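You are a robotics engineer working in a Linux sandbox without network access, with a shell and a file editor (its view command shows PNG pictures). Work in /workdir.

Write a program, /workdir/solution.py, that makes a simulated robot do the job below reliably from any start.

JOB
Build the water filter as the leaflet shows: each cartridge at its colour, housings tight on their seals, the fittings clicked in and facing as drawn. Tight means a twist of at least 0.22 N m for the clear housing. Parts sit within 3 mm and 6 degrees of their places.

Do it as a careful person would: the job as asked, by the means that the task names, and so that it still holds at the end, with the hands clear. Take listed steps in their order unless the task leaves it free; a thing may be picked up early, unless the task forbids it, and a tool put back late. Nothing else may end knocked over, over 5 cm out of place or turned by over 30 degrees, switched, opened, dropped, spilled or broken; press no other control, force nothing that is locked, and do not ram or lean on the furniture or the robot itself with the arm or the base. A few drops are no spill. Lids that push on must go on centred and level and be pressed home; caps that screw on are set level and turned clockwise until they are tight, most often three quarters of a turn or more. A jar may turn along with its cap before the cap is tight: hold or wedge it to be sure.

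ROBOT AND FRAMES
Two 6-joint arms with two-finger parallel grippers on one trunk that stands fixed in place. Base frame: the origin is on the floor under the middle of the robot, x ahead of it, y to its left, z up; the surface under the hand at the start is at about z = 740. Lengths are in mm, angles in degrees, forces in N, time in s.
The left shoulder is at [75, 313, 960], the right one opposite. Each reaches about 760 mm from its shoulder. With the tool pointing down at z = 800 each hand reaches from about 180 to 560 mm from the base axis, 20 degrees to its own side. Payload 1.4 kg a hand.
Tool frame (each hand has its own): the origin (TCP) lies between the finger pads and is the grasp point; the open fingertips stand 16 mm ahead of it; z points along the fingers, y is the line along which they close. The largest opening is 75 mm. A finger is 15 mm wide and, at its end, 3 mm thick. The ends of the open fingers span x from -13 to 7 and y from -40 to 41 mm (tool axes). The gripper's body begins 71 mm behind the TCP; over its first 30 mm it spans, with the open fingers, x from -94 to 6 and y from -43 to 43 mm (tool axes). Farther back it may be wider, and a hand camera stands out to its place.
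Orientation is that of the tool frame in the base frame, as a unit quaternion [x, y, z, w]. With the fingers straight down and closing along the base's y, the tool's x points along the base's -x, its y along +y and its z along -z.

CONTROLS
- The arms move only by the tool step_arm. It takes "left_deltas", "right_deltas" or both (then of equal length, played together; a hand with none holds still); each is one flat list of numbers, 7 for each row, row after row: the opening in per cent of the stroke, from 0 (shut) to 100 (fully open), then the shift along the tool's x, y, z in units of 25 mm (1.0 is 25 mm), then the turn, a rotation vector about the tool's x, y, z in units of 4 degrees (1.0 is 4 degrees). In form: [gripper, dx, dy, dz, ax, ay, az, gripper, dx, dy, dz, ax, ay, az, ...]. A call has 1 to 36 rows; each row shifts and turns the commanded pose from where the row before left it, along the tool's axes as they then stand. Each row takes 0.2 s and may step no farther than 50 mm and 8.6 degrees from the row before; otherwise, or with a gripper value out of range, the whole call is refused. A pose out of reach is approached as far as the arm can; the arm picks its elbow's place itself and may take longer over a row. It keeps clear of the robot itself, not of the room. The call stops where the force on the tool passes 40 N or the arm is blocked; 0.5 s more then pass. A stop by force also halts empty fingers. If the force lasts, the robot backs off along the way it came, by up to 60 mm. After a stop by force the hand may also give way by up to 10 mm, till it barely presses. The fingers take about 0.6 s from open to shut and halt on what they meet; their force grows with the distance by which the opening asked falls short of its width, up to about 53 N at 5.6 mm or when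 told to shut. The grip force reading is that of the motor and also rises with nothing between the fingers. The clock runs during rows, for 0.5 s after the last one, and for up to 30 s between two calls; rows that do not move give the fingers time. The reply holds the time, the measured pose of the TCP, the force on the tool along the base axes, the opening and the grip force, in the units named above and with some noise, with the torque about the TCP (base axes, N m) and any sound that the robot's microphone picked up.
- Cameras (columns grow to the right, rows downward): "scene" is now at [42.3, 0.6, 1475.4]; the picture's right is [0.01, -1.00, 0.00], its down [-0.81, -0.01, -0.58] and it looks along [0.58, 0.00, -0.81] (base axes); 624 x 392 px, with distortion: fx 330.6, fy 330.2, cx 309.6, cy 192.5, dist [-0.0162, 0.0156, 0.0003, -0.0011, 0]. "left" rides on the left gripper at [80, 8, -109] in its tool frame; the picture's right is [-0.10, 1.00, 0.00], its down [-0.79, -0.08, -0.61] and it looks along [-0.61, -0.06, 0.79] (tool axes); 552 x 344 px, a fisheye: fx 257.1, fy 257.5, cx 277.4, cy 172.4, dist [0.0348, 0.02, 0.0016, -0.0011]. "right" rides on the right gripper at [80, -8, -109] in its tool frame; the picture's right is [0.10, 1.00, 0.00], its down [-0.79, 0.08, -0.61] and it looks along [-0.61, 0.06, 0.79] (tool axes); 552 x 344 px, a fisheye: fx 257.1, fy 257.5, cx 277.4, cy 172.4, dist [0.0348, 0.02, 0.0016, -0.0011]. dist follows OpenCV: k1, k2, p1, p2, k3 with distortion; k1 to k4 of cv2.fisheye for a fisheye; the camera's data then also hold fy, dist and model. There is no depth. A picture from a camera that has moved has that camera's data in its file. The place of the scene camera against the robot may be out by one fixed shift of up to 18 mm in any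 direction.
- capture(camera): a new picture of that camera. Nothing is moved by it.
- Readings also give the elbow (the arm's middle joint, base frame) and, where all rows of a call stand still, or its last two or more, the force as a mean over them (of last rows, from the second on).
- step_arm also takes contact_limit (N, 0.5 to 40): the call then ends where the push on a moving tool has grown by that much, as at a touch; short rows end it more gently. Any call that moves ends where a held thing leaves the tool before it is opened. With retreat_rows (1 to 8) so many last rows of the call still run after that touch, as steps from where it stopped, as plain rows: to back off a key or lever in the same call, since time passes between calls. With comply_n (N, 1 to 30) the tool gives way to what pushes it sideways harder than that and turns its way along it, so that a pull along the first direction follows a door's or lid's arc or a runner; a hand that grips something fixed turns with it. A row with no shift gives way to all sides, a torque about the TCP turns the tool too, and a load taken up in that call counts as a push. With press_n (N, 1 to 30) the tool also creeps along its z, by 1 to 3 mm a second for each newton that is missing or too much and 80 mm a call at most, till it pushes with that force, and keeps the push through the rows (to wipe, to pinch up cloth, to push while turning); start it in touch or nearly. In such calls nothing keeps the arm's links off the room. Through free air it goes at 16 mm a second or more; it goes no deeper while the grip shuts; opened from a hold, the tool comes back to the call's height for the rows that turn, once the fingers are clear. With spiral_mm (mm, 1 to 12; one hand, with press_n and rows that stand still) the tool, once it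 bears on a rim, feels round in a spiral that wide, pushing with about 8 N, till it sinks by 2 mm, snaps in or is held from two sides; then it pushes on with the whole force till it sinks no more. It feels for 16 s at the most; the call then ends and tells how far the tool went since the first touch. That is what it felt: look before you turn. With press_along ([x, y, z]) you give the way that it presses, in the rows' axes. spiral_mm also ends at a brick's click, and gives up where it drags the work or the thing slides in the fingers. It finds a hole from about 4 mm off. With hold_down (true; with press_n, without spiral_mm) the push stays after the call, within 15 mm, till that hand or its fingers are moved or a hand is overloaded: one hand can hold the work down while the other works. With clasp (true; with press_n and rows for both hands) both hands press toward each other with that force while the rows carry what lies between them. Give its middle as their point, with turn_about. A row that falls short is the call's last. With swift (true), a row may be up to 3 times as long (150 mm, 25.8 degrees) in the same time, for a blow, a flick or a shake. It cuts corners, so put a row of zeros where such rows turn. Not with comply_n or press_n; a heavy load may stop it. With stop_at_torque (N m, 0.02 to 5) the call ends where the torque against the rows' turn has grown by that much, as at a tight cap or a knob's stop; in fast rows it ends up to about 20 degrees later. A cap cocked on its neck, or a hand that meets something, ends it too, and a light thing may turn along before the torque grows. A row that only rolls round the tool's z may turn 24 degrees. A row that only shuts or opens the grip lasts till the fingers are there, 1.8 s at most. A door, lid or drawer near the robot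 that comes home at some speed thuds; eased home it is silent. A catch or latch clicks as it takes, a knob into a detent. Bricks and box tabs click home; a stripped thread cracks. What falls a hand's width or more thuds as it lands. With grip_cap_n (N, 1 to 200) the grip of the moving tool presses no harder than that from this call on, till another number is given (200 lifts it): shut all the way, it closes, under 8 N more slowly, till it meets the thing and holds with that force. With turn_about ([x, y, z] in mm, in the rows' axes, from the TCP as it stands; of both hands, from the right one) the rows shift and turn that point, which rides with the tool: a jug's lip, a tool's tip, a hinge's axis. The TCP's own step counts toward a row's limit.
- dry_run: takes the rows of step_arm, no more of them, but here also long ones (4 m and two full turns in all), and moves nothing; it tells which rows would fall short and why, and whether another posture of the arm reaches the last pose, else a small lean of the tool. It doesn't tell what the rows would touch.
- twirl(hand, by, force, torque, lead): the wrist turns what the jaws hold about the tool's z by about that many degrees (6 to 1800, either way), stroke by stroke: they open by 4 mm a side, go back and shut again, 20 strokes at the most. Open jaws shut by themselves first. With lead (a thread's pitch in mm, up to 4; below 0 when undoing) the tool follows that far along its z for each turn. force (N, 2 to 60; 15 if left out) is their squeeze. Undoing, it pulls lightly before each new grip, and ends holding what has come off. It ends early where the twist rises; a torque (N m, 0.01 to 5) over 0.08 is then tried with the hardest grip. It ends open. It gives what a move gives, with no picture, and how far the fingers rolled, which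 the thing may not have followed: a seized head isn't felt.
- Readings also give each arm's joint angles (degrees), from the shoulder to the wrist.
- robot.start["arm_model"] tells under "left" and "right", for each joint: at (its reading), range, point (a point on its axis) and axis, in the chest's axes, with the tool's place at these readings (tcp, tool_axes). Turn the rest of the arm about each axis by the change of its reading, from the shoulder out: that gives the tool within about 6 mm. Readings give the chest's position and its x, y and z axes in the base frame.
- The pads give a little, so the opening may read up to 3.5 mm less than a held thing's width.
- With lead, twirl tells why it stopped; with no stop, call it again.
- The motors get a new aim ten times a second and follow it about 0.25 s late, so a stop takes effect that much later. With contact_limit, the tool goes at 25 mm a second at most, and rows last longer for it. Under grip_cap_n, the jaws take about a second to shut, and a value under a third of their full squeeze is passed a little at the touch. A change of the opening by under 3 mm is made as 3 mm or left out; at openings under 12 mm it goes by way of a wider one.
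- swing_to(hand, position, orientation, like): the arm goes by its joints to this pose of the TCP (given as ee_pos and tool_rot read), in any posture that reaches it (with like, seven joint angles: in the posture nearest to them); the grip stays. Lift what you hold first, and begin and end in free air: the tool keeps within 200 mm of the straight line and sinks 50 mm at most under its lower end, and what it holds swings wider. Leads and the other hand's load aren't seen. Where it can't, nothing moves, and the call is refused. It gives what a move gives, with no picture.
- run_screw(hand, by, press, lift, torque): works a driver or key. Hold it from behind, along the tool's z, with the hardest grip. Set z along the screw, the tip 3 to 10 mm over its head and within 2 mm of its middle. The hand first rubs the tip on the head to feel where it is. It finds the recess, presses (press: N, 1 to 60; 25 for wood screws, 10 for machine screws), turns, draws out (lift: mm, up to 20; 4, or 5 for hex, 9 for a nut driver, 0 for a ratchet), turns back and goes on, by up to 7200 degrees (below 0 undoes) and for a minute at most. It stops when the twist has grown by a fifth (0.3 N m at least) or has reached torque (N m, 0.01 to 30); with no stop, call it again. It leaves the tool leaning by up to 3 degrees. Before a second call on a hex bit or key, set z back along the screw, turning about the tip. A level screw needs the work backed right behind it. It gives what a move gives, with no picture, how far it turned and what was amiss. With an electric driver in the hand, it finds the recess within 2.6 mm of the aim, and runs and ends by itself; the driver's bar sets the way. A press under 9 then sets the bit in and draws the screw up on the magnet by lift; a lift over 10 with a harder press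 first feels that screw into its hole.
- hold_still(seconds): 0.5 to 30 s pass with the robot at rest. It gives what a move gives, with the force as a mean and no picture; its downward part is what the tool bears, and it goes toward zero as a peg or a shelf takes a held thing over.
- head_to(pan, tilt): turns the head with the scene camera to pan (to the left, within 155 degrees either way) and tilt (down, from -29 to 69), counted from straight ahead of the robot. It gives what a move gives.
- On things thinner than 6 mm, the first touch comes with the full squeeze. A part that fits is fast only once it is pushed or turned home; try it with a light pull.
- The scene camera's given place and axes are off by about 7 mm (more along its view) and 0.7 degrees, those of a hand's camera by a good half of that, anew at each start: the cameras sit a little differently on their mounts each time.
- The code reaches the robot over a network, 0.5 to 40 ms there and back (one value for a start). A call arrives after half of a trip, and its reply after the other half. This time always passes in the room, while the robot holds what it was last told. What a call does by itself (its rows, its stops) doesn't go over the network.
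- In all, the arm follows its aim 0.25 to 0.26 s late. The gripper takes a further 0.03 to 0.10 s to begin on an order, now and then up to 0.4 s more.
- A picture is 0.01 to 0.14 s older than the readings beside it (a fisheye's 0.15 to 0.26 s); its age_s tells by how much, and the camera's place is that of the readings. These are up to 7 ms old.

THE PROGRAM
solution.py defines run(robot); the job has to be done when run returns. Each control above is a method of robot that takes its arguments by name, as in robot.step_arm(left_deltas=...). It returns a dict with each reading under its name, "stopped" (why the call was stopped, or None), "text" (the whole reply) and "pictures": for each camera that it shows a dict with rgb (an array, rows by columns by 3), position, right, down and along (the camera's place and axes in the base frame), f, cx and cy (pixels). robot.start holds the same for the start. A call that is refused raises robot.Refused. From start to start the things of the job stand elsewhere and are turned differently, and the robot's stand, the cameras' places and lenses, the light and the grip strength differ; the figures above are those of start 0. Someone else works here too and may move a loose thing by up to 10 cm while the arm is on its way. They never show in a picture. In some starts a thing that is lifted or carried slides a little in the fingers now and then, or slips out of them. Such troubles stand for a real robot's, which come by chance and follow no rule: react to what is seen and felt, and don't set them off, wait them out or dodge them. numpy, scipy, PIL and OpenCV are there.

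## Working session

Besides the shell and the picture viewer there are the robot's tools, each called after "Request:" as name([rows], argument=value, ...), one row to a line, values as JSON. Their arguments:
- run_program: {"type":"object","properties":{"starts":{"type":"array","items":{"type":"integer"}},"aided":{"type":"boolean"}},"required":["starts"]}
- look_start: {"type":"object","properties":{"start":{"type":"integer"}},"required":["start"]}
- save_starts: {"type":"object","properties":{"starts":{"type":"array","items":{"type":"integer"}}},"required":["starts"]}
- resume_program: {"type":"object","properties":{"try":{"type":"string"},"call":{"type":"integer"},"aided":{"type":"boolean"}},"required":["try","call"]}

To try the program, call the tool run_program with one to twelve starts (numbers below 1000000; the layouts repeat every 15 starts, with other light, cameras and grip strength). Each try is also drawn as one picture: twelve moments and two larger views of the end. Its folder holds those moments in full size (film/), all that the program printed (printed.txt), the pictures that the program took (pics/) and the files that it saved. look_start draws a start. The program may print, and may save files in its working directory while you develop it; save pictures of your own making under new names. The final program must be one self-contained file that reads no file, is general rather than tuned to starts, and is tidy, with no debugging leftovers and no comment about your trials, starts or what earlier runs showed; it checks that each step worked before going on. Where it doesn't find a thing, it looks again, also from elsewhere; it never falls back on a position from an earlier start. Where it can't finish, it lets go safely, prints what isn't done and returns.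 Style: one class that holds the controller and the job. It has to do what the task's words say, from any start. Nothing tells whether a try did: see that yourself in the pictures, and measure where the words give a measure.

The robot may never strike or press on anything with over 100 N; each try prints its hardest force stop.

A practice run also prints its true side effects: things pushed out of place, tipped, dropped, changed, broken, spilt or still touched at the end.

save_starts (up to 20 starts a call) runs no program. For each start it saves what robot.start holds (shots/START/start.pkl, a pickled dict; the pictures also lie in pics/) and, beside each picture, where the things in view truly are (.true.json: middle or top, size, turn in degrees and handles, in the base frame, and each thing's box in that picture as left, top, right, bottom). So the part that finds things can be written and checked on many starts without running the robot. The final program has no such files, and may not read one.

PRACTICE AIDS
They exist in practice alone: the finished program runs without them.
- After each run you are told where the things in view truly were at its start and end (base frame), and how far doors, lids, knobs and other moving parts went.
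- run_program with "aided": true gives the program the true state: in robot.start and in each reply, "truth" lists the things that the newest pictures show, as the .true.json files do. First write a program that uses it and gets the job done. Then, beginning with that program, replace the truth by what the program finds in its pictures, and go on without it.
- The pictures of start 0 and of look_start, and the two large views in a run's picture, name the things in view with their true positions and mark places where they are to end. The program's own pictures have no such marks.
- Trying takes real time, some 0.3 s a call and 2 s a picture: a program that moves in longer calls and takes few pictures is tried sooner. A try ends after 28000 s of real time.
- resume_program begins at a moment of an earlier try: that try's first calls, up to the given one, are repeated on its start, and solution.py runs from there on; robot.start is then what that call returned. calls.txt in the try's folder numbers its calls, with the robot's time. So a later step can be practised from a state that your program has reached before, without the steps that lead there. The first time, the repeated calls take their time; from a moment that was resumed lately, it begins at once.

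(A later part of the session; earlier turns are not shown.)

```bash
cd /workdir; cat devb.py; echo ------; cat tmp/drop3.py; echo ------; cat tmp/batch2.py; echo -----; cat final.py; echo ----; cat lg.sh
```

```text
import importlib, copy, time, traceback
from dbg import *
class Dev(FilterBuilder):
    def __init__(s,robot):
        s.log=[]; s.f=open('out.txt','w'); s.truth=robot.start.get('truth'); s.tag=''; s.shots=[]; s.t0=time.time()
        super().__init__(Counted(robot))
    def say(s,*a):
        print(f"[{s.reply['clock']:.0f}]",*[round(float(x),2) if isinstance(x,(float,np.floating)) else x for x in a],file=s.f,flush=True)
    def picture(s,camera):
        r=s.robot.capture(camera=camera); p=r['pictures'][camera]
        if r.get('truth'): s.truth=r['truth']
        s.log.append(dict(tag=s.tag,cam=camera,pic=p,truth=r.get('truth'),arms={h:dict(joints=a.joints.copy(),way=a.way.copy(),width=a.width,errors=a.errors.copy()) for h,a in s.arms.items()}))
        return p
    def show(s,view,items,name='',sc=2):
        cv2.imwrite(f'v{len(s.log)-1:03d}_{name}.png',paint(view,items,sc))
    def save(s):
        pickle.dump(dict(log=s.log,start=s.robot.start),open('log.pkl','wb'))
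    def tr(s,name,near=None):
        "true pose relative to the true base"
        name={'orange cartridge':'mineral','black cartridge':'carbon','white cartridge':'sediment'}.get(name,name)
        T=s.reply.get('truth') or s.truth
        if not T: return ''
        b=[t for t in T if t['name']=='filter base']; 
        if b: s.tb=b[0]
        B=truthpose(s.tb); c=[t for t in T if name in t['name'] and 'board' not in t['name']]
        return [(carry(inverse(B),t['centre']).round(1).tolist(),t['tilt'],round(wrap(t['yaw']-s.tb['yaw']))) for t in c if np.abs(carry(inverse(B),t['centre'])[0])<215]
    def F(s,a): return np.array(s.reply.get(a.name+'_mean force',s.reply[a.name+'_wrist_force']))
    def sound(s): return [l for l in s.reply['text'].splitlines() if 'sound' in l.lower() or 'heard' in l.lower() or 'click' in l.lower()]
    def part(s,name,key=None): return min([p for p in s.parts if name in p.kind.name and p.state=='loose'],key=key or (lambda p:0))
    def checkpoint(s,name):
        pickle.dump(dict(arms=s.arms,surveyed=s.surveyed,things=s.things,parts=s.parts,sightings=s.sightings,tb=getattr(s,'tb',None),extra=getattr(s,'extra',None)),open(f'ck_{name}.pkl','wb'))
        s.say('CHECKPOINT',name,'calls',s.robot.n)
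    def restore(s,path):
        d=pickle.load(open(path,'rb'))
        for k,v in d.items():
            if v is not None: setattr(s,k,v)
        for p in s.parts:
            p.kind=KINDS[p.kind.name]; p.__dict__.setdefault('doubted',[]); p.__dict__.setdefault('turned',0)
            if not hasattr(p,'home'): p.home=inverse(s.things[p.kind.hand])@settled(p.kind,getattr(p,'origin',p.pose))
        s.read(s.robot.start)
    def rel(s,name):
        "true (bottom-ish) place relative to the base: nearest to the base"
        return s.tr(name)
class Counted:
    def __init__(s,robot,n=0): s._r=robot; s.n=n; s.start=robot.start; s.Refused=robot.Refused; s.times={}; s.clock=robot.start['clock']
    def __getattr__(s,k):
        f=getattr(s._r,k)
        def g(**kw):
            s.n+=1; t=time.time(); c0=s.clock
            r=f(**kw); s.clock=r.get('clock',c0)
            e=s.times.setdefault(k,[0,0,0]); e[0]+=1; e[1]+=time.time()-t; e[2]+=s.clock-c0
            return r
        return g
def _send(s,arm,aims,rest=0,**o):
    j0=arm.joints.copy(); a0=arm.aim.copy()
    try: FilterBuilder.send(s,arm,aims,rest,**o)
    finally: s.moves.append(dict(hand=arm.name,j0=j0,a0=a0,aims=np.array(aims),j1=arm.joints.copy(),a1=arm.aim.copy(),rest=rest,held=arm.held.kind.name if arm.held else None,tag=s.tag,F=s.reply[arm.name+'_wrist_force'],M=s.reply[arm.name+'_wrist_torque']))
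Dev.send=_send; Dev.moves=[]
def _save(s): s.say('TIMES',{k:np.round(v).tolist() for k,v in s.robot.times.items()},'wall',time.time()-s.t0,'cpu',time.process_time()); pickle.dump(dict(log=s.log,start=s.robot.start,moves=s.moves),open('log.pkl','wb'))
Dev.save=_save
Dev.M=lambda s,a: np.array(s.reply[a.name+'_wrist_torque'])

def _inhand(s,arm,name):
    name={'orange cartridge':'mineral','black cartridge':'carbon','white cartridge':'sediment'}.get(name,name)
    T=s.tool(arm); c=[t for t in (s.reply.get('truth') or []) if name in t['name'] and 'board' not in t['name']]
    if not c: return None
    if not hasattr(s,'frame'):
        tt=s.robot.start['truth']; P=[];Q=[]
        for k,nm in (('base','filter base'),('left','cartridge board'),('right','housing board')):
            for t in tt:
                if t['name']==nm: P.append(t['centre'][:2]); Q.append(s.things[k][:2,3])
        s.frame=np.eye(4)
        if len(P)>1:
            P,Q=np.array(P),np.array(Q); a=complex(*[0,0])+np.sum(((Q-Q.mean(0))@[1,1j])*np.conj((P-P.mean(0))@[1,1j]))
            s.frame=upright(*Q.mean(0),0,np.degrees(np.angle(a)))@upright(*-P.mean(0),0)
    t=min(c,key=lambda t:np.linalg.norm(t['centre']-T[:3,3])); return carry(inverse(T)@s.frame,t['centre']).round(1),t['tilt']
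Dev.inhand=_inhand

Dev.screw=True
def _read(s,reply):
    FilterBuilder.read(s,reply)
    if reply.get('heard'): s.say('HEARD',reply['heard'])
    T=reply.get('truth')
    if not T: return
    known=s.__dict__.setdefault('known',[])
    held=[a for a in s.arms.values() if a.held]
    for a in held:
        if a.width>a.held.kind.width+6: continue
        r=s.inhand(a,a.held.kind.name)
        if r is None: continue
        p=getattr(a.held,'was',None)
        if p is None or np.linalg.norm(p[0]-r[0])>8:
            if p is not None: s.say('SLID',a.held.kind.name,r[0]-p[0],r[1],'tool',s.tool(a)[:3,3].round(),a.width)
            a.held.was=r
    for t in T:
        c=np.array(t['centre']); same=[k for k in known if k['name']==t['name']]
        if same:
            k=min(same,key=lambda k:np.linalg.norm(k['centre']-c)); d=np.linalg.norm(k['centre']-c)
            if d<6: continue
            near=any(np.linalg.norm(c-s.tool(a)[:3,3])<90 for a in held)
            if not near and len(same)>=(3 if t['name'] in('red seal','clear housing') else 1): s.say('MOVED?',t['name'],k['centre'],c,t['tilt'],t['yaw'])
        known.append(dict(name=t['name'],centre=c))
Dev.read=_read
def _withdraw(s,arm):
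    FilterBuilder.withdraw(s,arm)
Dev.withdraw=_withdraw
def _survey(s):
    FilterBuilder.survey(s)
    if s.parts: s.say('TRUTH',[(t['name'][-9:],np.round(t['centre']).astype(int).tolist(),t['tilt'],t['yaw']) for t in (s.truth or [])])
Dev.survey=_survey
def _install(s,part,place):
    s.tag=f"step{[i for i,(n,p) in enumerate(STEPS) if n==part.kind.name and np.allclose(p,place[:3,3])][0]}"
    FilterBuilder.install(s,part,place)
Dev.install=_install
def _resume(s,first,last=13):
    todo=list(STEPS)[first:last]; k=first
    try:
        for name,place in todo:
            s.heard=''; s.persist(s.install,s.next_part(name),pose(place)); k+=1; s.checkpoint(f's{k}')
    except Trouble as why: s.say('GAVE UP',k,why)
    s.persist(s.finish)
Dev.resume=_resume
def guard(d,f):
    try:
        f(); d.tag='end'; d.overview()
    except Exception: d.say('CRASHED',traceback.format_exc()[-900:])
    finally: d.save()
def _drop(s,part,h,across=0,tip=0,inward=0):
    arm=s.arms[part.kind.hand]; goal=s.things['base']@pose([p for n,p in STEPS if n==part.kind.name][0])
    s.clear_way(arm); s.grasp(arm,part,goal); s.lift(arm)
    if h>0: s.move(arm,s.highest(arm,s.tool(arm),s.tool(arm)[2,3]+h))
    if inward: s.travel(arm,shifted(s.tool(arm),(-.3*inward,-arm.side*inward,0)))
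    if tip: s.move(arm,nudge(s.tool(arm),np.r_[0,0,0,tip*unit(s.tool(arm)[:3,2]*(1,1,0))]),rest=1)
    part.pose=s.tool(arm)@part.in_hand; arm.opening=min(75,arm.width+8 if part.kind.name!='seal' else 62); arm.held=None; part.state='lost'
    T=s.highest(arm,s.tool(arm),s.tool(arm)[2,3]+60)
    s.move(arm,shifted(T,(-.3*across,-arm.side*across,0)),step=20,rest=6)
    s.say('DROPPED',part.kind.name,h,across,part.pose[:3,3].round())
Dev.drop=_drop

def _tell(s,name):
    name={'orange cartridge':'mineral','black cartridge':'carbon','white cartridge':'sediment'}.get(name,name)
    return [(np.round(t['centre']).astype(int).tolist(),t['tilt'],t['yaw']) for t in (s.reply.get('truth') or s.truth or []) if name in t['name'] and 'board' not in t['name']]
Dev.tell=_tell
def _put_down(s,arm,T):
    kind=arm.held.kind
    FilterBuilder.put_down(s,arm,T); s.say('PUT DOWN',kind.name,carry(T,middle(kind)).round(),round(tilt(T)),s.tell(kind.name))
Dev.put_down=_put_down
def _trial(s,k,drop=None):
    name,place=STEPS[k]; s.heard=''; part=s.next_part(name); s.tag=f'drop{k}'
    try:
        if drop:
            s.persist(s.drop,part,*drop)
            for arm in s.arms.values(): s.withdraw(arm)
            s.overview(); s.say('FELL',name,s.tell(name)); s.checkpoint(f'f{k}')
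        s.persist(s.install,part,pose(place))
    except Trouble as why:
        s.say('GAVE UP',k,why); s.persist(s.finish)
    s.checkpoint(f's{k+1}')
Dev.trial=_trial
class Enough(BaseException): pass
def slot():
    import os
    for i in range(100):
        try: os.mkdir(f'/workdir/tmp/slot/{i}'); return i
        except FileExistsError: pass
Dev.cap=1e9
_send0=Dev.send
def _send1(s,*a,**k):
    if s.reply['clock']>s.cap: raise Enough()
    return _send0(s,*a,**k)
Dev.send=_send1
def guard(d,f):
    try:
        try: f()
        except Enough: d.say('GAVE UP time')
        d.tag='end'; d.overview()
    except Exception: d.say('CRASHED',traceback.format_exc()[-900:])
    finally: d.save()
------
import sys; sys.path.insert(0,'/workdir')
from devb import *
import random
def job(d):
    rnd=random.Random(int(d.robot.start['left_ee_pos'][0]*100)); u=rnd.uniform; g=slot()%3
    d.screw=False; d.cap=900; fb.TRIES=3; d.say('GROUP',g); d.persist(d.get_bearings); d.checkpoint('s0')
    if g==0:
        d.trial(0,(u(20,60),0,0,u(130,230)))
        d.trial(3,(u(10,40),0,rnd.choice((-42,42))))
        d.trial(1,(u(20,60),0,0,u(30,60)))
        d.trial(4,(u(10,40),0,rnd.choice((-42,42))))
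    elif g==1:
        for k in (3,4,5): d.trial(k)
        for k in rnd.choice(((10,12),(12,10))): d.trial(k,(u(25,60),25))
    else:
        for k in (3,4,5,6,7,8): d.trial(k)
        d.trial(9,(u(5,60),rnd.choice((0,25))))
    d.persist(d.finish)
def run(robot):
    d=Dev(robot); guard(d,lambda:job(d))
------
import sys; sys.path.insert(0,'/workdir')
from devb import *
def run(robot):
    d=Dev(robot); guard(d,d.build)
-----
"strip the development hooks: python final.py [srcdir] > solution.py"
import ast,sys,glob,re
src=''.join(open(f).read() for f in sorted(glob.glob((sys.argv[1] if len(sys.argv)>1 else 'src')+'/[a-z]_*.py')))
lines=src.split('\n'); drop=set()
for node in ast.walk(ast.parse(src)):
    if isinstance(node,ast.Expr) and isinstance(node.value,ast.Call) and isinstance(node.value.func,ast.Attribute) and node.value.func.attr in('say','show','checkpoint'):
        drop|=set(range(node.lineno-1,node.end_lineno))
    if isinstance(node,ast.Assign) and isinstance(node.targets[0],ast.Attribute) and node.targets[0].attr=='drawn':
        drop|=set(range(node.lineno-1,node.end_lineno))
out='\n'.join(l for i,l in enumerate(lines) if i not in drop).replace(' and self.screw:',':')
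out=out.replace("        seat = self.landmark(view, name, arm.held) @ inverse(self.things[name]) @ goal\n        return seat\n","        return self.landmark(view, name, arm.held) @ inverse(self.things[name]) @ goal\n")
out=re.sub(r"miss = (self\.settle\(arm, (line, \.25|at\(first\)))",r"\1",out)
out=out.rstrip('\n')+'\n\n\ndef run(robot):\n    FilterBuilder(robot).build()\n'
ast.parse(out); sys.stdout.write(out)
----
#!/bin/bash
# condensed log of a try
sed -e 's/np\.float64//g; s/np\.int64//g; s/array//g; s/  */ /g' runs/$1/out.txt | grep -E "${2:-FELL|TROUBLE|found|plan|PUT DOWN|GAVE UP|CRASHED|DONE|Error}" | cut -c1-${3:-150}
```

```bash
cd /workdir; cat mock.py; echo -----; cat t45.py; echo ----; cat t63.py; ls runs | tail -12; grep -h -i "left the tool\|leaves\|has left" runs/04[4-7]*/printed.txt | cut -c1-250 | head
```

```text
"smoke test: a perfect robot and perfect fits"
import sys, random
from t45 import *
import fb
n=int(sys.argv[1]); random.seed(int(sys.argv[2]) if len(sys.argv)>2 else 0); flaky=float(sys.argv[3]) if len(sys.argv)>3 else 0
d,L=dev(n,0,'044')
class Robot:
    Refused=type('Refused',(Exception,),{}); start=L['start']
    def __init__(s): s.r=dict(L['start']); s.r['truth']=None; s.cl=0; s.strokes=0
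    def out(s,stopped=None,heard=None):
        r=dict(s.r,stopped=stopped,heard=heard,clock=s.cl)
        for a in d.arms.values():
            j=np.zeros(7); j[JOINTS]=s.q[a.name]; r[a.name+'_joint angles']=j; r[a.name+'_ee_pos']=chain(a,s.q[a.name])[0][:3,3]
            r[a.name+'_width']=a.opening if a.opening>0 else getattr(s,'w',33)
        return r
    def step_arm(s,**k):
        a=d.arms['left' if 'left_deltas' in k else 'right']; rows=np.reshape(k[a.name+'_deltas'],(-1,7)); s.cl+=.2*len(rows)+.5
        assert len(rows)<=36 and np.linalg.norm(rows[:,1:4],axis=1).max()<2 and np.linalg.norm(rows[:,4:],axis=1).max()<2.15
        import inspect
        names=[f.function for f in inspect.stack(0)]
        if 'grip' in names and 'grasp' in names: s.w=[f for f in inspect.stack(0) if f.function=='grasp'][0].frame.f_locals['kind'].width
        if 'grip' in names and 'screw_tight' in names: s.w=33
        if 'click_home' in names: return s.out(heard='snap' if random.random()<.4 else None)
        if s.push: return s.out()
        dq=a.aim-s.q[a.name]; s.q[a.name]=s.q[a.name]+np.sign(dq)*np.maximum(np.abs(dq)-FRICTION,0)
        if 'twist' in names:
            s.strokes+=1
            if s.strokes>7:
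                if s.strokes>8: s.strokes=0
                else: return s.out('the torque grew by the amount asked')
                s.q[a.name]=a.joints; return s.out('the torque grew by the amount asked')
        if random.random()<flaky/20: return s.out('blocked')
        return s.out()
    def swing_to(s,**k): return s.out()
    def head_to(s,**k): return s.out()
    def capture(s,camera): return dict(pictures={camera:[e for e in L['log'] if e['cam']==camera][0]['pic']})
R=Robot(); R.q={h:a.joints.copy() for h,a in d.arms.items()}; R.push=0
d.robot=Counted(R); d.say=lambda *a:print(*a) if a[0] in ('TROUBLE','CRASHED','DONE','strokes') else None; d.checkpoint=lambda n:None; d.save=lambda:None
d.surveyed=dict(d.things)
for p in d.parts: p.turned=0
_follow=FilterBuilder.follow
def follow(s,arm,poses,push=0,**k):
    R.push=push>0 and 'stop_at_torque' not in k
    try: _follow(s,arm,poses,push,**k)
    finally: R.push=0
FilterBuilder.follow=follow
fb.fit=lambda views,model,T,*a,**k: Record(pose=T if random.random()>flaky or len(model)>300 else shifted(T,6*UP),hits=100,share=.8 if random.random()>flaky else .1,count=100,information=np.eye(6))
fb.scan=lambda view,model,poses,*a:[poses[len(poses)//2]]
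d.get_bearings=lambda:None; d.colour_of=lambda *a:'cartridge'; KINDS['housing'].weight=0
if len(sys.argv)>4:
    import time
    d.say=lambda *a:print(a[0][:4],*[x if isinstance(x,(str,Exception)) else round(x) if isinstance(x,float) else '' for x in a[1:4]],end=' | ') if a[0] in ('TROUBLE','CRASHED','plan') else None
    d.screw=False
    _tr=FilterBuilder.travel
    def tr(s,arm,goal):
        try: _tr(s,arm,goal)
        except Unreachable:
            here=s.tool(arm); pts=gripper_points(arm.opening)
            print('\nNOWAY',[(solve(arm.true,T,np.array([0,35,80,20,90,0.]))[0].round(),round(solve(arm.true,T,np.array([0,35,80,20,90,0.]))[1]),round(s.clearance(carry(T,pts)))) for T in [here]+between(here,goal,1000,30)], s.highest(arm,goal,1000)[2,3]); raise
    FilterBuilder.travel=tr; fb.TRIES=1
    for k,(name,place) in enumerate(STEPS):
        part=d.next_part(name); kind=part.kind; t=time.time()
        if k in (0,3,5,7,9,10,11,12):
            for _ in range(30):
                x,y=part.pose[:2,3]+(random.uniform(-60,20),random.uniform(-50,50)); T=lying(kind,x,y,d.ground((x,y,0))[1],random.uniform(-180,180),random.choice(kind.rolls))
                if d.clearance(carry(T,bulk(kind))+(0,0,10),part)>1: part.pose=T; break
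        try: d.heard=''; d.persist(d.install,part,pose(place))
        except Trouble as why: print('GAVE UP',end=''); part.pose=d.things['base']@pose(place); part.state='set'; d.arms[kind.hand].held=None
        print(round(time.time()-t),flush=True)
    sys.exit()
guard(d,d.build); print('clock',R.cl,d.robot.n)
-----
from devb import *
import glob,re,ast
def dev(n,ck,run='042'):
    L=pickle.load(open(f'runs/{run}_start{n}/log.pkl','rb'))
    class R: start=L['start']; Refused=Exception
    d=Dev(R); d.restore(f'runs/{run}_start{n}/ck_s{ck}.pkl'); d.show=lambda *a:None; d.say=lambda *a:None
    return d,L
if __name__=='__main__':
  ims=[]
  for n,yaw in ((2,-4),(4,-3),(5,-4),(8,-3)):
    d,L=dev(n,10); idx=[i for i,e in enumerate(L['log']) if e['tag']=='step9']
    v=logview(L,idx[-1]); B=d.landmark(v,'base'); v.solids=[]
    T=B@upright(160,30,34,yaw); K=KINDS['spout']
    f=fit([v],K.model,T,(1,1,1.5,.3,.3,5),(3,2,2)); print(n,gap(T,f.pose),f.share)
    ims.append(paint(v,[(K.model,T)],3,box=800))
  cv2.imwrite('tmp/w.png',grid(ims[:2],2))
----
from t45 import *
def load(n,ck,run='046'):
    L=pickle.load(open(f'runs/{run}_start{n}/log.pkl','rb'))
    class R: start=L['start']; Refused=Exception
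    d=Dev(R); d.restore(f'runs/{run}_start{n}/ck_{ck}.pkl'); d.show=lambda *a:None; d.say=lambda *a:None
    return d,L
def why(d,arm,part,tool):
    poses=[d.backed_off(tool),tool,shifted(tool,40*UP)]
    r=d.room_for(part,part.kind.gape,poses); s=''
    for T in poses:
        j,m=solve(arm.true,T,np.array([0,35,80,20,90,0.]))
        s+='m' if m>.5 else 'b' if j[2]<45 else 'l%d'%np.argmin(np.abs(j[:,None]-arm.limits).min(1)) if np.abs(j[:,None]-arm.limits).min()<4 else 't' if meets_trunk(arm,j) else '.'
    return f'{r:.0f}{s}'
if __name__=='__main__':
  for n,ck,name in ((39,'s11','elbow'),(39,'s10','spout')):
    d,L=load(n,ck); part=d.next_part(name); arm=d.arms[part.kind.hand]; T=part.pose
    print(arm.limits.T); print(name,carry(T,middle(part.kind)),tilt(T),T[:3,:3].round(2))
    for facing in (90,-90):
        print(facing,[(p,round(tilt(t@pose(turn=(180,0,0)))),why(d,arm,part,t)) for p in range(-175,181,10) for t in [d.grip_pose(part.kind,T,facing,p)] if t[2,2]<-.6])
046_start39
046_start40
046_start41
047_start42
047_start43
047_start44
047_start45
047_start46
047_start47
047_start48
047_start49
047_start50
```

```bash
cd /workdir; grep -h "TROUBLE" runs/04[2-7]*/out.txt | sed 's/^\[[0-9]*\] //' | cut -c1-200 | sed 's/[0-9.-]\+/N/g' | sort | uniq -c | sort -rn | head -50
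```

```text
     41 TROUBLE the right arm has no clear way to [ N N N]
     16 TROUBLE the left arm has no clear way to [N N N]
     13 TROUBLE the orange cartridge cannot be reached
     10 TROUBLE the spout cannot be reached
      8 TROUBLE the hand does not get to the seal
      8 TROUBLE the elbow cannot be reached
      6 TROUBLE the seal cannot be reached
      6 TROUBLE stopped in row N (left hand): the held thing left the tool; the commanded pose is now the measured one
      5 TROUBLE the seal is not in the hand
      5 TROUBLE the orange cartridge is not to be found standing anywhere
      5 TROUBLE the black cartridge is not where it was
      5 TROUBLE it found no way there; nothing moved
      4 TROUBLE the housing does not go all the way down
      4 TROUBLE the hand has missed the seal
      3 TROUBLE the housing does not go on
      2 TROUBLE the seal is not where it was
      2 TROUBLE the seal is not to be found
      2 TROUBLE the left board is not where it was
      2 TROUBLE the housing's knob is not in the hand
      2 TROUBLE the hand has missed the spout
      2 TROUBLE the black cartridge cannot be reached
      1 TROUBLE the wheel is not where it was
      1 TROUBLE the spout is not where it was
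      1 TROUBLE the orange cartridge is not on its place
      1 TROUBLE the left arm does not follow
      1 TROUBLE the housing is not where it was
      1 TROUBLE the housing is not on its place
      1 TROUBLE the hand has missed the black cartridge
      1 TROUBLE the hand does not get to the spout
      1 TROUBLE the gauge is not where it was
      1 TROUBLE stopped in row N (right hand): the held thing left the tool; the commanded pose is now the measured one
      1 TROUBLE stopped in row N (right hand): the force on the tool passed its limit at N N (the readings are from after the stop); the commanded pose is now the measured one
      1 TROUBLE stopped in row N (left hand): the force on the tool passed its limit at N N (the readings are from after the stop); the commanded pose is now the measured one
```

```bash
cd /workdir; ./lg.sh 047_start46 '.' 200 | sed -n '1,400p' | grep -v "sight\|survey" | tail -75
```

```text
[607] MOVED? red seal [382. 267. 762.] [368. 308. 754.] 0 -89.0
[607] DROPPED seal 58.7 0 [366. 307. 852.]
[618] FELL seal [([378, 435, 762], 0, -89.0), ([368, 308, 754], 0, -89.0), ([339, 128, 742], 0, -88.0)]
[618] CHECKPOINT f1 calls 384
[623] landmark left 0.93 58 [-1.77 -0.52 -0.2 -0.04 0.11 0.29]
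[627] landmark left 0.82 90 [-2.99 0.88 0.18 0.07 0.05 0.33]
[631] landmark left 0.84 77 [-2.25 -0.7 -0.69 0.05 0.23 0.05]
[631] found seal 0.85 197 [367.42 307.21 755.66] 1.95
[660] landmark left 0.87 92 [-0.8 -0.38 -0.22 0.12 0.19 0.14]
[660] locate seal 0.89 [-1.16 -0.68 -0.33 -0.01 0. -0. ] 1.96
[660] plan seal lean 28.06 -32.71 False
[666] landmark left 0.92 75 [-0.94 0.03 0.78 0.08 -0.11 0.07]
[666] locate seal 0.7 [-0.07 0.13 0.65 0.11 0.08 0. ] 1.73
[668] MOVED? red seal [378. 435. 762.] [384. 435. 762.] 0 -89.0
[668] MOVED? red seal [368. 308. 754.] [374. 308. 754.] 0 -89.0
[668] MOVED? pressure gauge [473. 303. 787.] [479. 303. 787.] 0 -89.0
[669] MOVED? sediment cartridge [564. 355. 802.] [570. 355. 802.] 0 -89.0
[669] MOVED? carbon cartridge [566. 271. 802.] [572. 271. 802.] 0 -89.0
[669] MOVED? inlet elbow [471. 411. 776.] [477. 412. 776.] 0 -89.0
[669] MOVED? cartridge board [472. 353. 754.] [478. 353. 754.] 0 -89.0
[685] MOVED? red seal [384. 435. 762.] [391. 435. 762.] 0 -88.0
[685] MOVED? sediment cartridge [570. 355. 802.] [577. 356. 802.] 0 -88.0
[685] MOVED? red seal [374. 308. 754.] [394. 308. 754.] 0 -94.0
[685] MOVED? carbon cartridge [572. 271. 802.] [579. 272. 802.] 0 -88.0
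[685] MOVED? inlet elbow [477. 412. 776.] [483. 412. 776.] 0 -88.0
[685] MOVED? pressure gauge [479. 303. 787.] [486. 304. 787.] 0 -88.0
[685] MOVED? cartridge board [478. 353. 754.] [485. 354. 754.] 0 -88.0
[685] gripped 3.17 [ 8.58 0.21 -1.97 0.06 -2.4 0.08] 34.0 10.5
[686] SLID seal [-9.6 -0.3 18.6] 0 tool [371. 307. 775.] 32.7
[687] TROUBLE stopped in row 1 (left hand): the held thing left the tool; the commanded pose is now the measured one
[698] MOVED? red seal [381. 351. 850.] [366. 434. 853.] 24 -89.0
[698] MOVED? sediment cartridge [577. 356. 802.] [645. 357. 759.] 91 -88.0
[698] MOVED? red seal [368. 308. 852.] [365. 307. 846.] 24 -94.0
[698] MOVED? carbon cartridge [579. 272. 802.] [644. 275. 758.] 90 -89.0
[698] MOVED? inlet elbow [471. 411. 776.] [456. 410. 828.] 24 -89.0
[698] MOVED? pressure gauge [473. 303. 787.] [466. 302. 838.] 31 -89.0
[698] MOVED? cartridge board [472. 353. 754.] [448. 352. 808.] 24 -89.0
[701] MOVED? red seal [391. 435. 762.] [452. 447. 770.] 75 -119.0
[701] MOVED? red seal [368. 308. 852.] [371. 306. 900.] 57 -93.0
[701] MOVED? inlet elbow [456. 410. 828.] [407. 409. 874.] 67 -89.0
[701] MOVED? pressure gauge [466. 302. 838.] [419. 301. 879.] 68 -89.0
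[701] MOVED? cartridge board [448. 352. 808.] [387. 350. 865.] 61 -89.0
[702] MOVED? red seal [452. 447. 770.] [421. 519. 749.] 16 58.0
[702] MOVED? red seal [366. 434. 853.] [345. 430. 903.] 58 -74.0
[702] MOVED? inlet elbow [407. 409. 874.] [346. 539. 875.] 68 -70.0
[702] MOVED? pressure gauge [419. 301. 879.] [392. 440. 881.] 69 -71.0
[702] MOVED? cartridge board [387. 350. 865.] [346. 477. 867.] 62 -71.0
[714] TRUTH [('lter base', [501, 21, 770], 0, -88.0), ('red seal', [421, 520, 749], 16, 57.0), ('cartridge', [644, 357, 758], 90, -88.0), ('red seal', [345, 431, 903], 58, -74.0), ('cartridge', [644, 
[718] HEARD thud
[718] MOVED? red seal [421. 519. 749.] [439. 528. 742.] 0 50.0
[718] MOVED? red seal [378. 435. 762.] [253. 423. 754.] 0 -87.0
[718] MOVED? inlet elbow [346. 539. 875.] [267. 529. 776.] 0 -57.0
[718] MOVED? pressure gauge [392. 440. 881.] [294. 424. 787.] 0 -78.0
[718] MOVED? cartridge board [346. 477. 867.] [283. 473. 754.] 0 -77.0
[719] landmark left 0.05 74 [-5.88 -3.85 -1.97 -0.27 0.48 -0.21]
[719] TROUBLE the left board is not where it was
[730] TRUTH [('lter base', [501, 21, 770], 0, -88.0), ('red seal', [439, 528, 742], 0, 50.0), ('cartridge', [644, 357, 758], 90, -88.0), ('red seal', [253, 423, 754], 0, -87.0), ('cartridge', [644, 27
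[737] landmark left 0.92 77 [ 5.57 11.73 0.21 0.61 -0.25 0.16]
[745] TROUBLE the left arm does not follow
[745] GAVE UP 1 the left arm does not follow
[756] CHECKPOINT s2 calls 476
[761] landmark left 0.93 51 [ 5.02 10.92 -0.52 0.49 -0.29 0.34]
[761] locate black cartridge 0.02 [-1.42 0.74 -0.14 -0.05 -0.04 0. ] 0.92
[761] TROUBLE the black cartridge is not where it was
[772] TRUTH [('lter base', [501, 21, 770], 0, -88.0), ('red seal', [439, 528, 742], 0, 50.0), ('cartridge', [644, 357, 758], 90, -88.0), ('red seal', [253, 423, 754], 0, -87.0), ('cartridge', [644, 27
[778] landmark left 0.94 59 [ 4.97 10.97 -0.36 0.53 -0.3 0.28]
[778] locate black cartridge 0.02 [-2.88 0.02 -0.2 -0.02 -0.04 0. ] 0.93
[778] TROUBLE the black cartridge is not where it was
[789] TRUTH [('lter base', [501, 21, 770], 0, -88.0), ('red seal', [439, 528, 742], 0, 50.0), ('cartridge', [644, 357, 758], 90, -88.0), ('red seal', [253, 423, 754], 0, -87.0), ('cartridge', [644, 27
[795] landmark left 0.95 59 [ 5.16 10.89 -0.46 0.52 -0.31 0.2 ]
[795] locate black cartridge 0.02 [-1.34 0.83 -0.13 -0.05 -0.04 0. ] 0.92
[795] TROUBLE the black cartridge is not where it was
[795] GAVE UP 4 the black cartridge is not where it was
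[806] CHECKPOINT s5 calls 523
[815] TIMES {'step_arm': [327.0, 547.0, 482.0], 'capture': [90.0, 124.0, 0.0], 'swing_to': [114.0, 268.0, 326.0], 'head_to': [3.0, 12.0, 7.0]} wall 1403.17 cpu 281.76
```

```bash
cd /workdir; for f in runs/04[2-7]*/out.txt; do grep -H -B3 -A2 "left the tool" $f | sed -e 's/np\.float64//g; s/np\.int64//g; s/array//g; s/  */ /g; s/runs\///; s/\/out.txt//' | cut -c1-170; done; ./lg.sh 047_start46 '.' 200 | grep -v "sight\|survey" | sed -n '14,75p' | cut -c1-150
```

```text
042_start3-[255] locate seal 0.63 [-0.06 -0.28 0.51 -0.08 0.31 0. ]
042_start3-[265] gripped 0.27 [ 0.02 0.15 -1.39 0.1 0.11 0. ] 28.1 5.2
042_start3-[269] SLID seal [16. -0.1 27.5] 0 tool [347. 439. 804.] 21.8
042_start3:[270] FAILED 2 seal stopped in row 8 (left hand): the held thing left the tool; the commanded pose is now the measured one
042_start3-[277] now [('red seal', [352.0, 439.0, 762.0], 0, -98.0), ('red seal', [475.0, 0.0, 774.0], 0, -137.0), ('red seal', [468.0, -85.0, 780.0], 11, -131.0)]
042_start3-[277] CRASHED ~~~~~~~~~~~~~~~~~^^^^^^^^^^^^^^^^^^^^^
042_start3- File "/workdir/fb.py", line 676, in send
042_start3- raise Stopped(why)
042_start3:fb.Stopped: stopped in row 8 (left hand): the held thing left the tool; the commanded pose is now the measured one
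042_start3-
042_start3-During handling of the above exception, another exception occurred:
042_start9-[99] locate seal 0.66 [ 0.18 -0.02 -0.19 0.11 0.52 -0. ]
042_start9-[107] gripped 0.32 [ 3.05 0.45 -0.13 0.04 -0.74 0.35] 27.8 5.1
042_start9-[113] SLID seal [35.4 2. 60.2] 0 tool [336. 270. 843.] 20.7
042_start9:[114] FAILED 0 seal stopped in row 2 (left hand): the held thing left the tool; the commanded pose is now the measured one
042_start9-[122] now [('red seal', [344.0, 433.0, 762.0], 0, -90.0), ('red seal', [343.0, 349.0, 762.0], 0, -90.0), ('red seal', [346.0, 267.0, 762.0], 0, -88.0)]
042_start9-[122] CHECKPOINT s1 calls 109
--
042_start9-[641] locate wheel 0.68 [-0.1 0.08 0.45 -0.1 0.03 -0. ]
042_start9-[646] gripped 0.5 [ 0.89 -0.32 0.16 -0.42 -0.27 -0.03] 32.2 53.4
042_start9-[648] SLID wheel [19.7 -0.5 22.4] 0 tool [ 382. -405. 808.] 0.0
042_start9:[649] FAILED 11 wheel stopped in row 8 (right hand): the held thing left the tool; the commanded pose is now the measured one
042_start9-[657] now [('tap wheel', [383.0, -413.0, 765.0], 0, -97.0)]
042_start9-[657] CHECKPOINT s12 calls 562
044_start13-[271] HEARD thud
044_start13-[271] SLID orange cartridge [114.3 71.7 121.6] 98 tool [514. 493. 965.] 6.0
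044_start13-[271] MOVED? mineral cartridge [528. 498. 802.] [476. 554. 766.] 98 -172.0
044_start13:[272] TROUBLE stopped in row 4 (left hand): the held thing left the tool; the commanded pose is now the measured one
044_start13-[286] survey base 0.64 [-0.61 0.31 0. -0. -0. -0.03]
044_start13-[286] survey left 0.64 [ 0.29 -0.09 0. 0. -0. -0.34]
044_start20-[197] locate seal 0.72 [ 0.32 -0.15 -0.67 0.05 0.19 0. ]
044_start20-[206] gripped 0.49 [ 0.05 0.59 -1.07 0.07 -0.01 0.19] 27.5 6.2
044_start20-[208] SLID seal [16.7 -0.4 26. ] 0 tool [352. 427. 802.] 27.5
044_start20:[209] TROUBLE stopped in row 8 (left hand): the held thing left the tool; the commanded pose is now the measured one
044_start20-[225] survey base 0.77 [-0.23 -0.01 -0. 0. 0. 0.01]
044_start20-[225] survey left 0.73 [ 0. -0.15 0. 0. 0. 0.06]
046_start41-[246] gripped 3.96 [ 6.53 -4.1 1.97 -1.01 -1.28 0.35] 26.2 6.6
046_start41-[247] SLID seal [13. 3.3 -0.7] 0 tool [265. 84. 758.] 26.2
046_start41-[259] SLID seal [ 1.8 16.6 4.8] 21 tool [492. -91. 806.] 18.4
046_start41:[260] TROUBLE stopped in row 7 (left hand): the held thing left the tool; the commanded pose is now the measured one
046_start41-[262] SLID seal [-5.6 1.6 -5.6] 5 tool [493. -91. 806.] 17.5
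046_start41-[276] survey base 0.67 [ 0.13 0.15 -0. -0. 0. 0. ]
047_start46-[685] MOVED? cartridge board [478. 353. 754.] [485. 354. 754.] 0 -88.0
047_start46-[685] gripped 3.17 [ 8.58 0.21 -1.97 0.06 -2.4 0.08] 34.0 10.5
047_start46-[686] SLID seal [-9.6 -0.3 18.6] 0 tool [371. 307. 775.] 32.7
047_start46:[687] TROUBLE stopped in row 1 (left hand): the held thing left the tool; the commanded pose is now the measured one
047_start46-[698] MOVED? red seal [381. 351. 850.] [366. 434. 853.] 24 -89.0
047_start46-[698] MOVED? sediment cartridge [577. 356. 802.] [645. 357. 759.] 91 -88.0
047_start47-[687] MOVED? inlet elbow [478. 405. 776.] [487. 407. 776.] 0 -86.0
047_start47-[687] MOVED? pressure gauge [486. 298. 787.] [494. 299. 787.] 0 -86.0
047_start47-[687] MOVED? cartridge board [482. 347. 754.] [491. 349. 754.] 0 -86.0
047_start47:[695] TROUBLE stopped in row 1 (left hand): the held thing left the tool; the commanded pose is now the measured one
047_start47-[710] survey base 0.72 [ 0.09 0.09 0. -0. 0. -0.03]
047_start47-[710] survey left 0.58 [26.88 -5.56 -0. -0. 0. 3.95]
047_start49-[277] HEARD thud
047_start49-[277] SLID housing [161.2 -12.9 86.9] 71 tool [ 530. -159. 1004.] 0.0
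047_start49-[277] MOVED? clear housing [ 529. -271. 819.] [ 515. -181. 799.] 71 -33.0
047_start49:[278] TROUBLE stopped in row 5 (right hand): the held thing left the tool; the commanded pose is now the measured one
047_start49-[292] survey base 0.4 [ 0.07 -0.28 -0. -0. 0. -0.01]
047_start49-[292] survey left 0.69 [-2.87 0.36 -0. -0. 0. 0.43]
047_start50-[124] HEARD thud
047_start50-[124] SLID orange cartridge [92.1 2.2 91.4] 0 tool [533. 416. 964.] 16.0
047_start50-[124] MOVED? mineral cartridge [548. 416. 802.] [533. 415. 802.] 0 -92.0
047_start50:[125] TROUBLE stopped in row 4 (left hand): the held thing left the tool; the commanded pose is now the measured one
047_start50-[139] survey base 0.72 [-0.01 0.05 -0. -0. 0. -0.02]
047_start50-[139] survey left 0.42 [-0.33 -0.78 -0. -0. -0. -0.27]
[83] found wheel 0.6 336 [ 413.33 -427.05 769.04] 0.2
[83] found gauge 0.64 331 [473.12 301.49 791.63] 0.38
[83] CHECKPOINT s0 calls 81
[104] landmark left 0.9 99 [-0.64 -0.44 0.05 0.16 0.11 0.16]
[104] locate seal 0.93 [-1. -0.08 0. -0.05 0.02 -0. ] 0.35
[104] plan seal lean 29.71 -39.74 False
[111] landmark left 0.91 83 [-1.04 -0.31 0.6 -0.1 -0.1 -0. ]
[111] locate seal 0.67 [-0.23 -0.04 1.11 -0.14 0.46 -0. ] 0.55
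[118] gripped 0.58 [ 1.22 -0.02 -0.1 0.06 -0.41 0.06] 28.6 4.7
[128] MOVED? red seal [340. 128. 833.] [339. 128. 742.] 0 -88.0
[128] DROPPED seal 41.4 0 [336. 126. 834.]
[142] FELL seal [([378, 435, 762], 0, -89.0), ([380, 351, 762], 0, -89.0), ([339, 128, 742], 0, -88.0)]
[142] CHECKPOINT f0 calls 114
[147] landmark left 0.88 53 [-3.03 1.16 -2.53 -0.06 0.31 0.14]
[151] landmark left 0.73 15 [-1.22 0.08 -0.36 0.02 0.07 -0.08]
[156] landmark left 0.83 80 [ 0.53 3.69 -2.48 -0.03 0.1 0.5 ]
[156] found seal 0.78 209 [336.59 124.88 738.87] 2.31
[181] landmark base 0.73 230 [-0.07 1.33 0.54 -0.11 -0.01 0.05]
[181] locate seal 0.94 [ 0.13 1.86 -0.05 0.02 0.05 0. ] 2.25
[181] plan seal lean 32.03 -39.74 False
[188] landmark left 0.75 44 [-2.86 1.2 -0.12 0.1 -0.05 0.7 ]
[188] locate seal 0.0 [-0.02 0.03 0.04 0.02 0.06 -0. ] 2.22
[188] TROUBLE the seal is not where it was
[202] TRUTH [('lter base', [501, 21, 770], 0, -88.0), ('red seal', [378, 435, 762], 0, -89.0), ('cartridge', [564, 355, 802], 0, -89.0), ('red seal', 
[209] landmark left 0.94 81 [-0.53 -0.48 -0.31 0.05 -0.07 0.09]
[213] landmark left 0.96 81 [-1.09 0.84 -1.02 0. 0.12 0.15]
[216] landmark left 0.94 75 [ 1.18 -1.31 -1.38 -0.11 0.24 0. ]
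[244] landmark left 0.91 44 [-2.05 -0.05 -0.11 -0. 0.09 0.21]
[248] landmark left 0.83 84 [-0.87 1.47 -0.08 0.14 0.25 0.03]
[252] landmark left 0.88 63 [-3.61 -0.28 -0.26 -0. 0.04 0.18]
[278] landmark base 0.75 258 [ 0.05 -0.16 -1.15 -0.11 -0.01 -0.09]
[282] landmark base 0.78 331 [-0.13 0.57 0.34 -0.01 -0.2 -0.13]
[287] landmark base 0.8 383 [-0.06 0.29 0.42 0.03 -0.09 0.02]
[287] TROUBLE the seal is not to be found
[322] TRUTH [('lter base', [501, 21, 770], 0, -88.0), ('red seal', [378, 435, 762], 0, -89.0), ('cartridge', [564, 355, 802], 0, -89.0), ('red seal', 
[329] landmark left 0.95 79 [-0.63 -0.21 -0.66 0.09 -0.09 0.11]
[333] landmark left 0.97 80 [-1.28 0.21 -0.88 -0.02 0.09 0.16]
[337] landmark left 0.93 75 [ 1.41 -0.42 -1.63 -0.03 0.25 0.02]
[362] landmark left 0.91 46 [-2.26 1.28 -0.2 0.04 0.11 0.33]
[367] landmark left 0.86 84 [-0.62 0.52 -0.13 0.1 0.23 0.02]
[370] landmark left 0.92 63 [-3.45 -0.75 -0.17 -0.02 0.04 0.13]
[394] landmark base 0.75 259 [-0.07 -0.69 -1.07 -0.11 -0.03 -0.03]
[398] landmark base 0.77 331 [ 0.03 1.17 -0.41 0.08 -0.19 0. ]
[403] landmark base 0.81 383 [-0.41 -0.14 0.37 -0.02 0.01 0. ]
[403] TROUBLE the seal is not to be found
[403] GAVE UP 0 the seal is not to be found
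[436] CHECKPOINT s1 calls 254
[440] landmark left 0.92 39 [-0.89 -1.04 -0.04 -0.04 0.05 0. ]
[440] locate orange cartridge 0.9 [-0.92 -1.65 0.23 -0.16 -0.04 0. ] 0.17
[440] plan orange cartridge lean 40.14 -39.74 False
[446] landmark left 0.93 27 [-0.51 -1.59 0.42 -0.05 -0.01 -0.32]
[446] locate orange cartridge 0.9 [-0.27 -0.42 0.41 0. -0.02 0. ] 0.24
[452] gripped 0.21 [ 3.13 0.05 2.34 0.02 -1.02 -0.16] 35.9 22.6
[455] in hand 0.86 56 [ 0.11 0.31 0.09 0.22 -0.12 -0.01] 35.9
[461] MOVED? mineral cartridge [562. 439. 802.] [517. 621. 758.] 90 -101.0
[461] DROPPED orange cartridge 38.73 0 [529. 483. 818.]
[474] FELL orange cartridge [([517, 621, 758], 90, -101.0)]
[474] CHECKPOINT f3 calls 287
[479] landmark left 0.91 34 [-0.93 -0.89 -0.37 -0.02 0.06 0.03]
[483] landmark left 0.9 100 [-1.7 -0.56 -1.13 0.11 0.08 0.01]
[488] landmark left 0.97 46 [-0.32 -0.51 -0.1 -0.04 0.03 0.07]
[488] found orange cartridge 0.44 156 [482.56 626.62 760.32] 88.57
```

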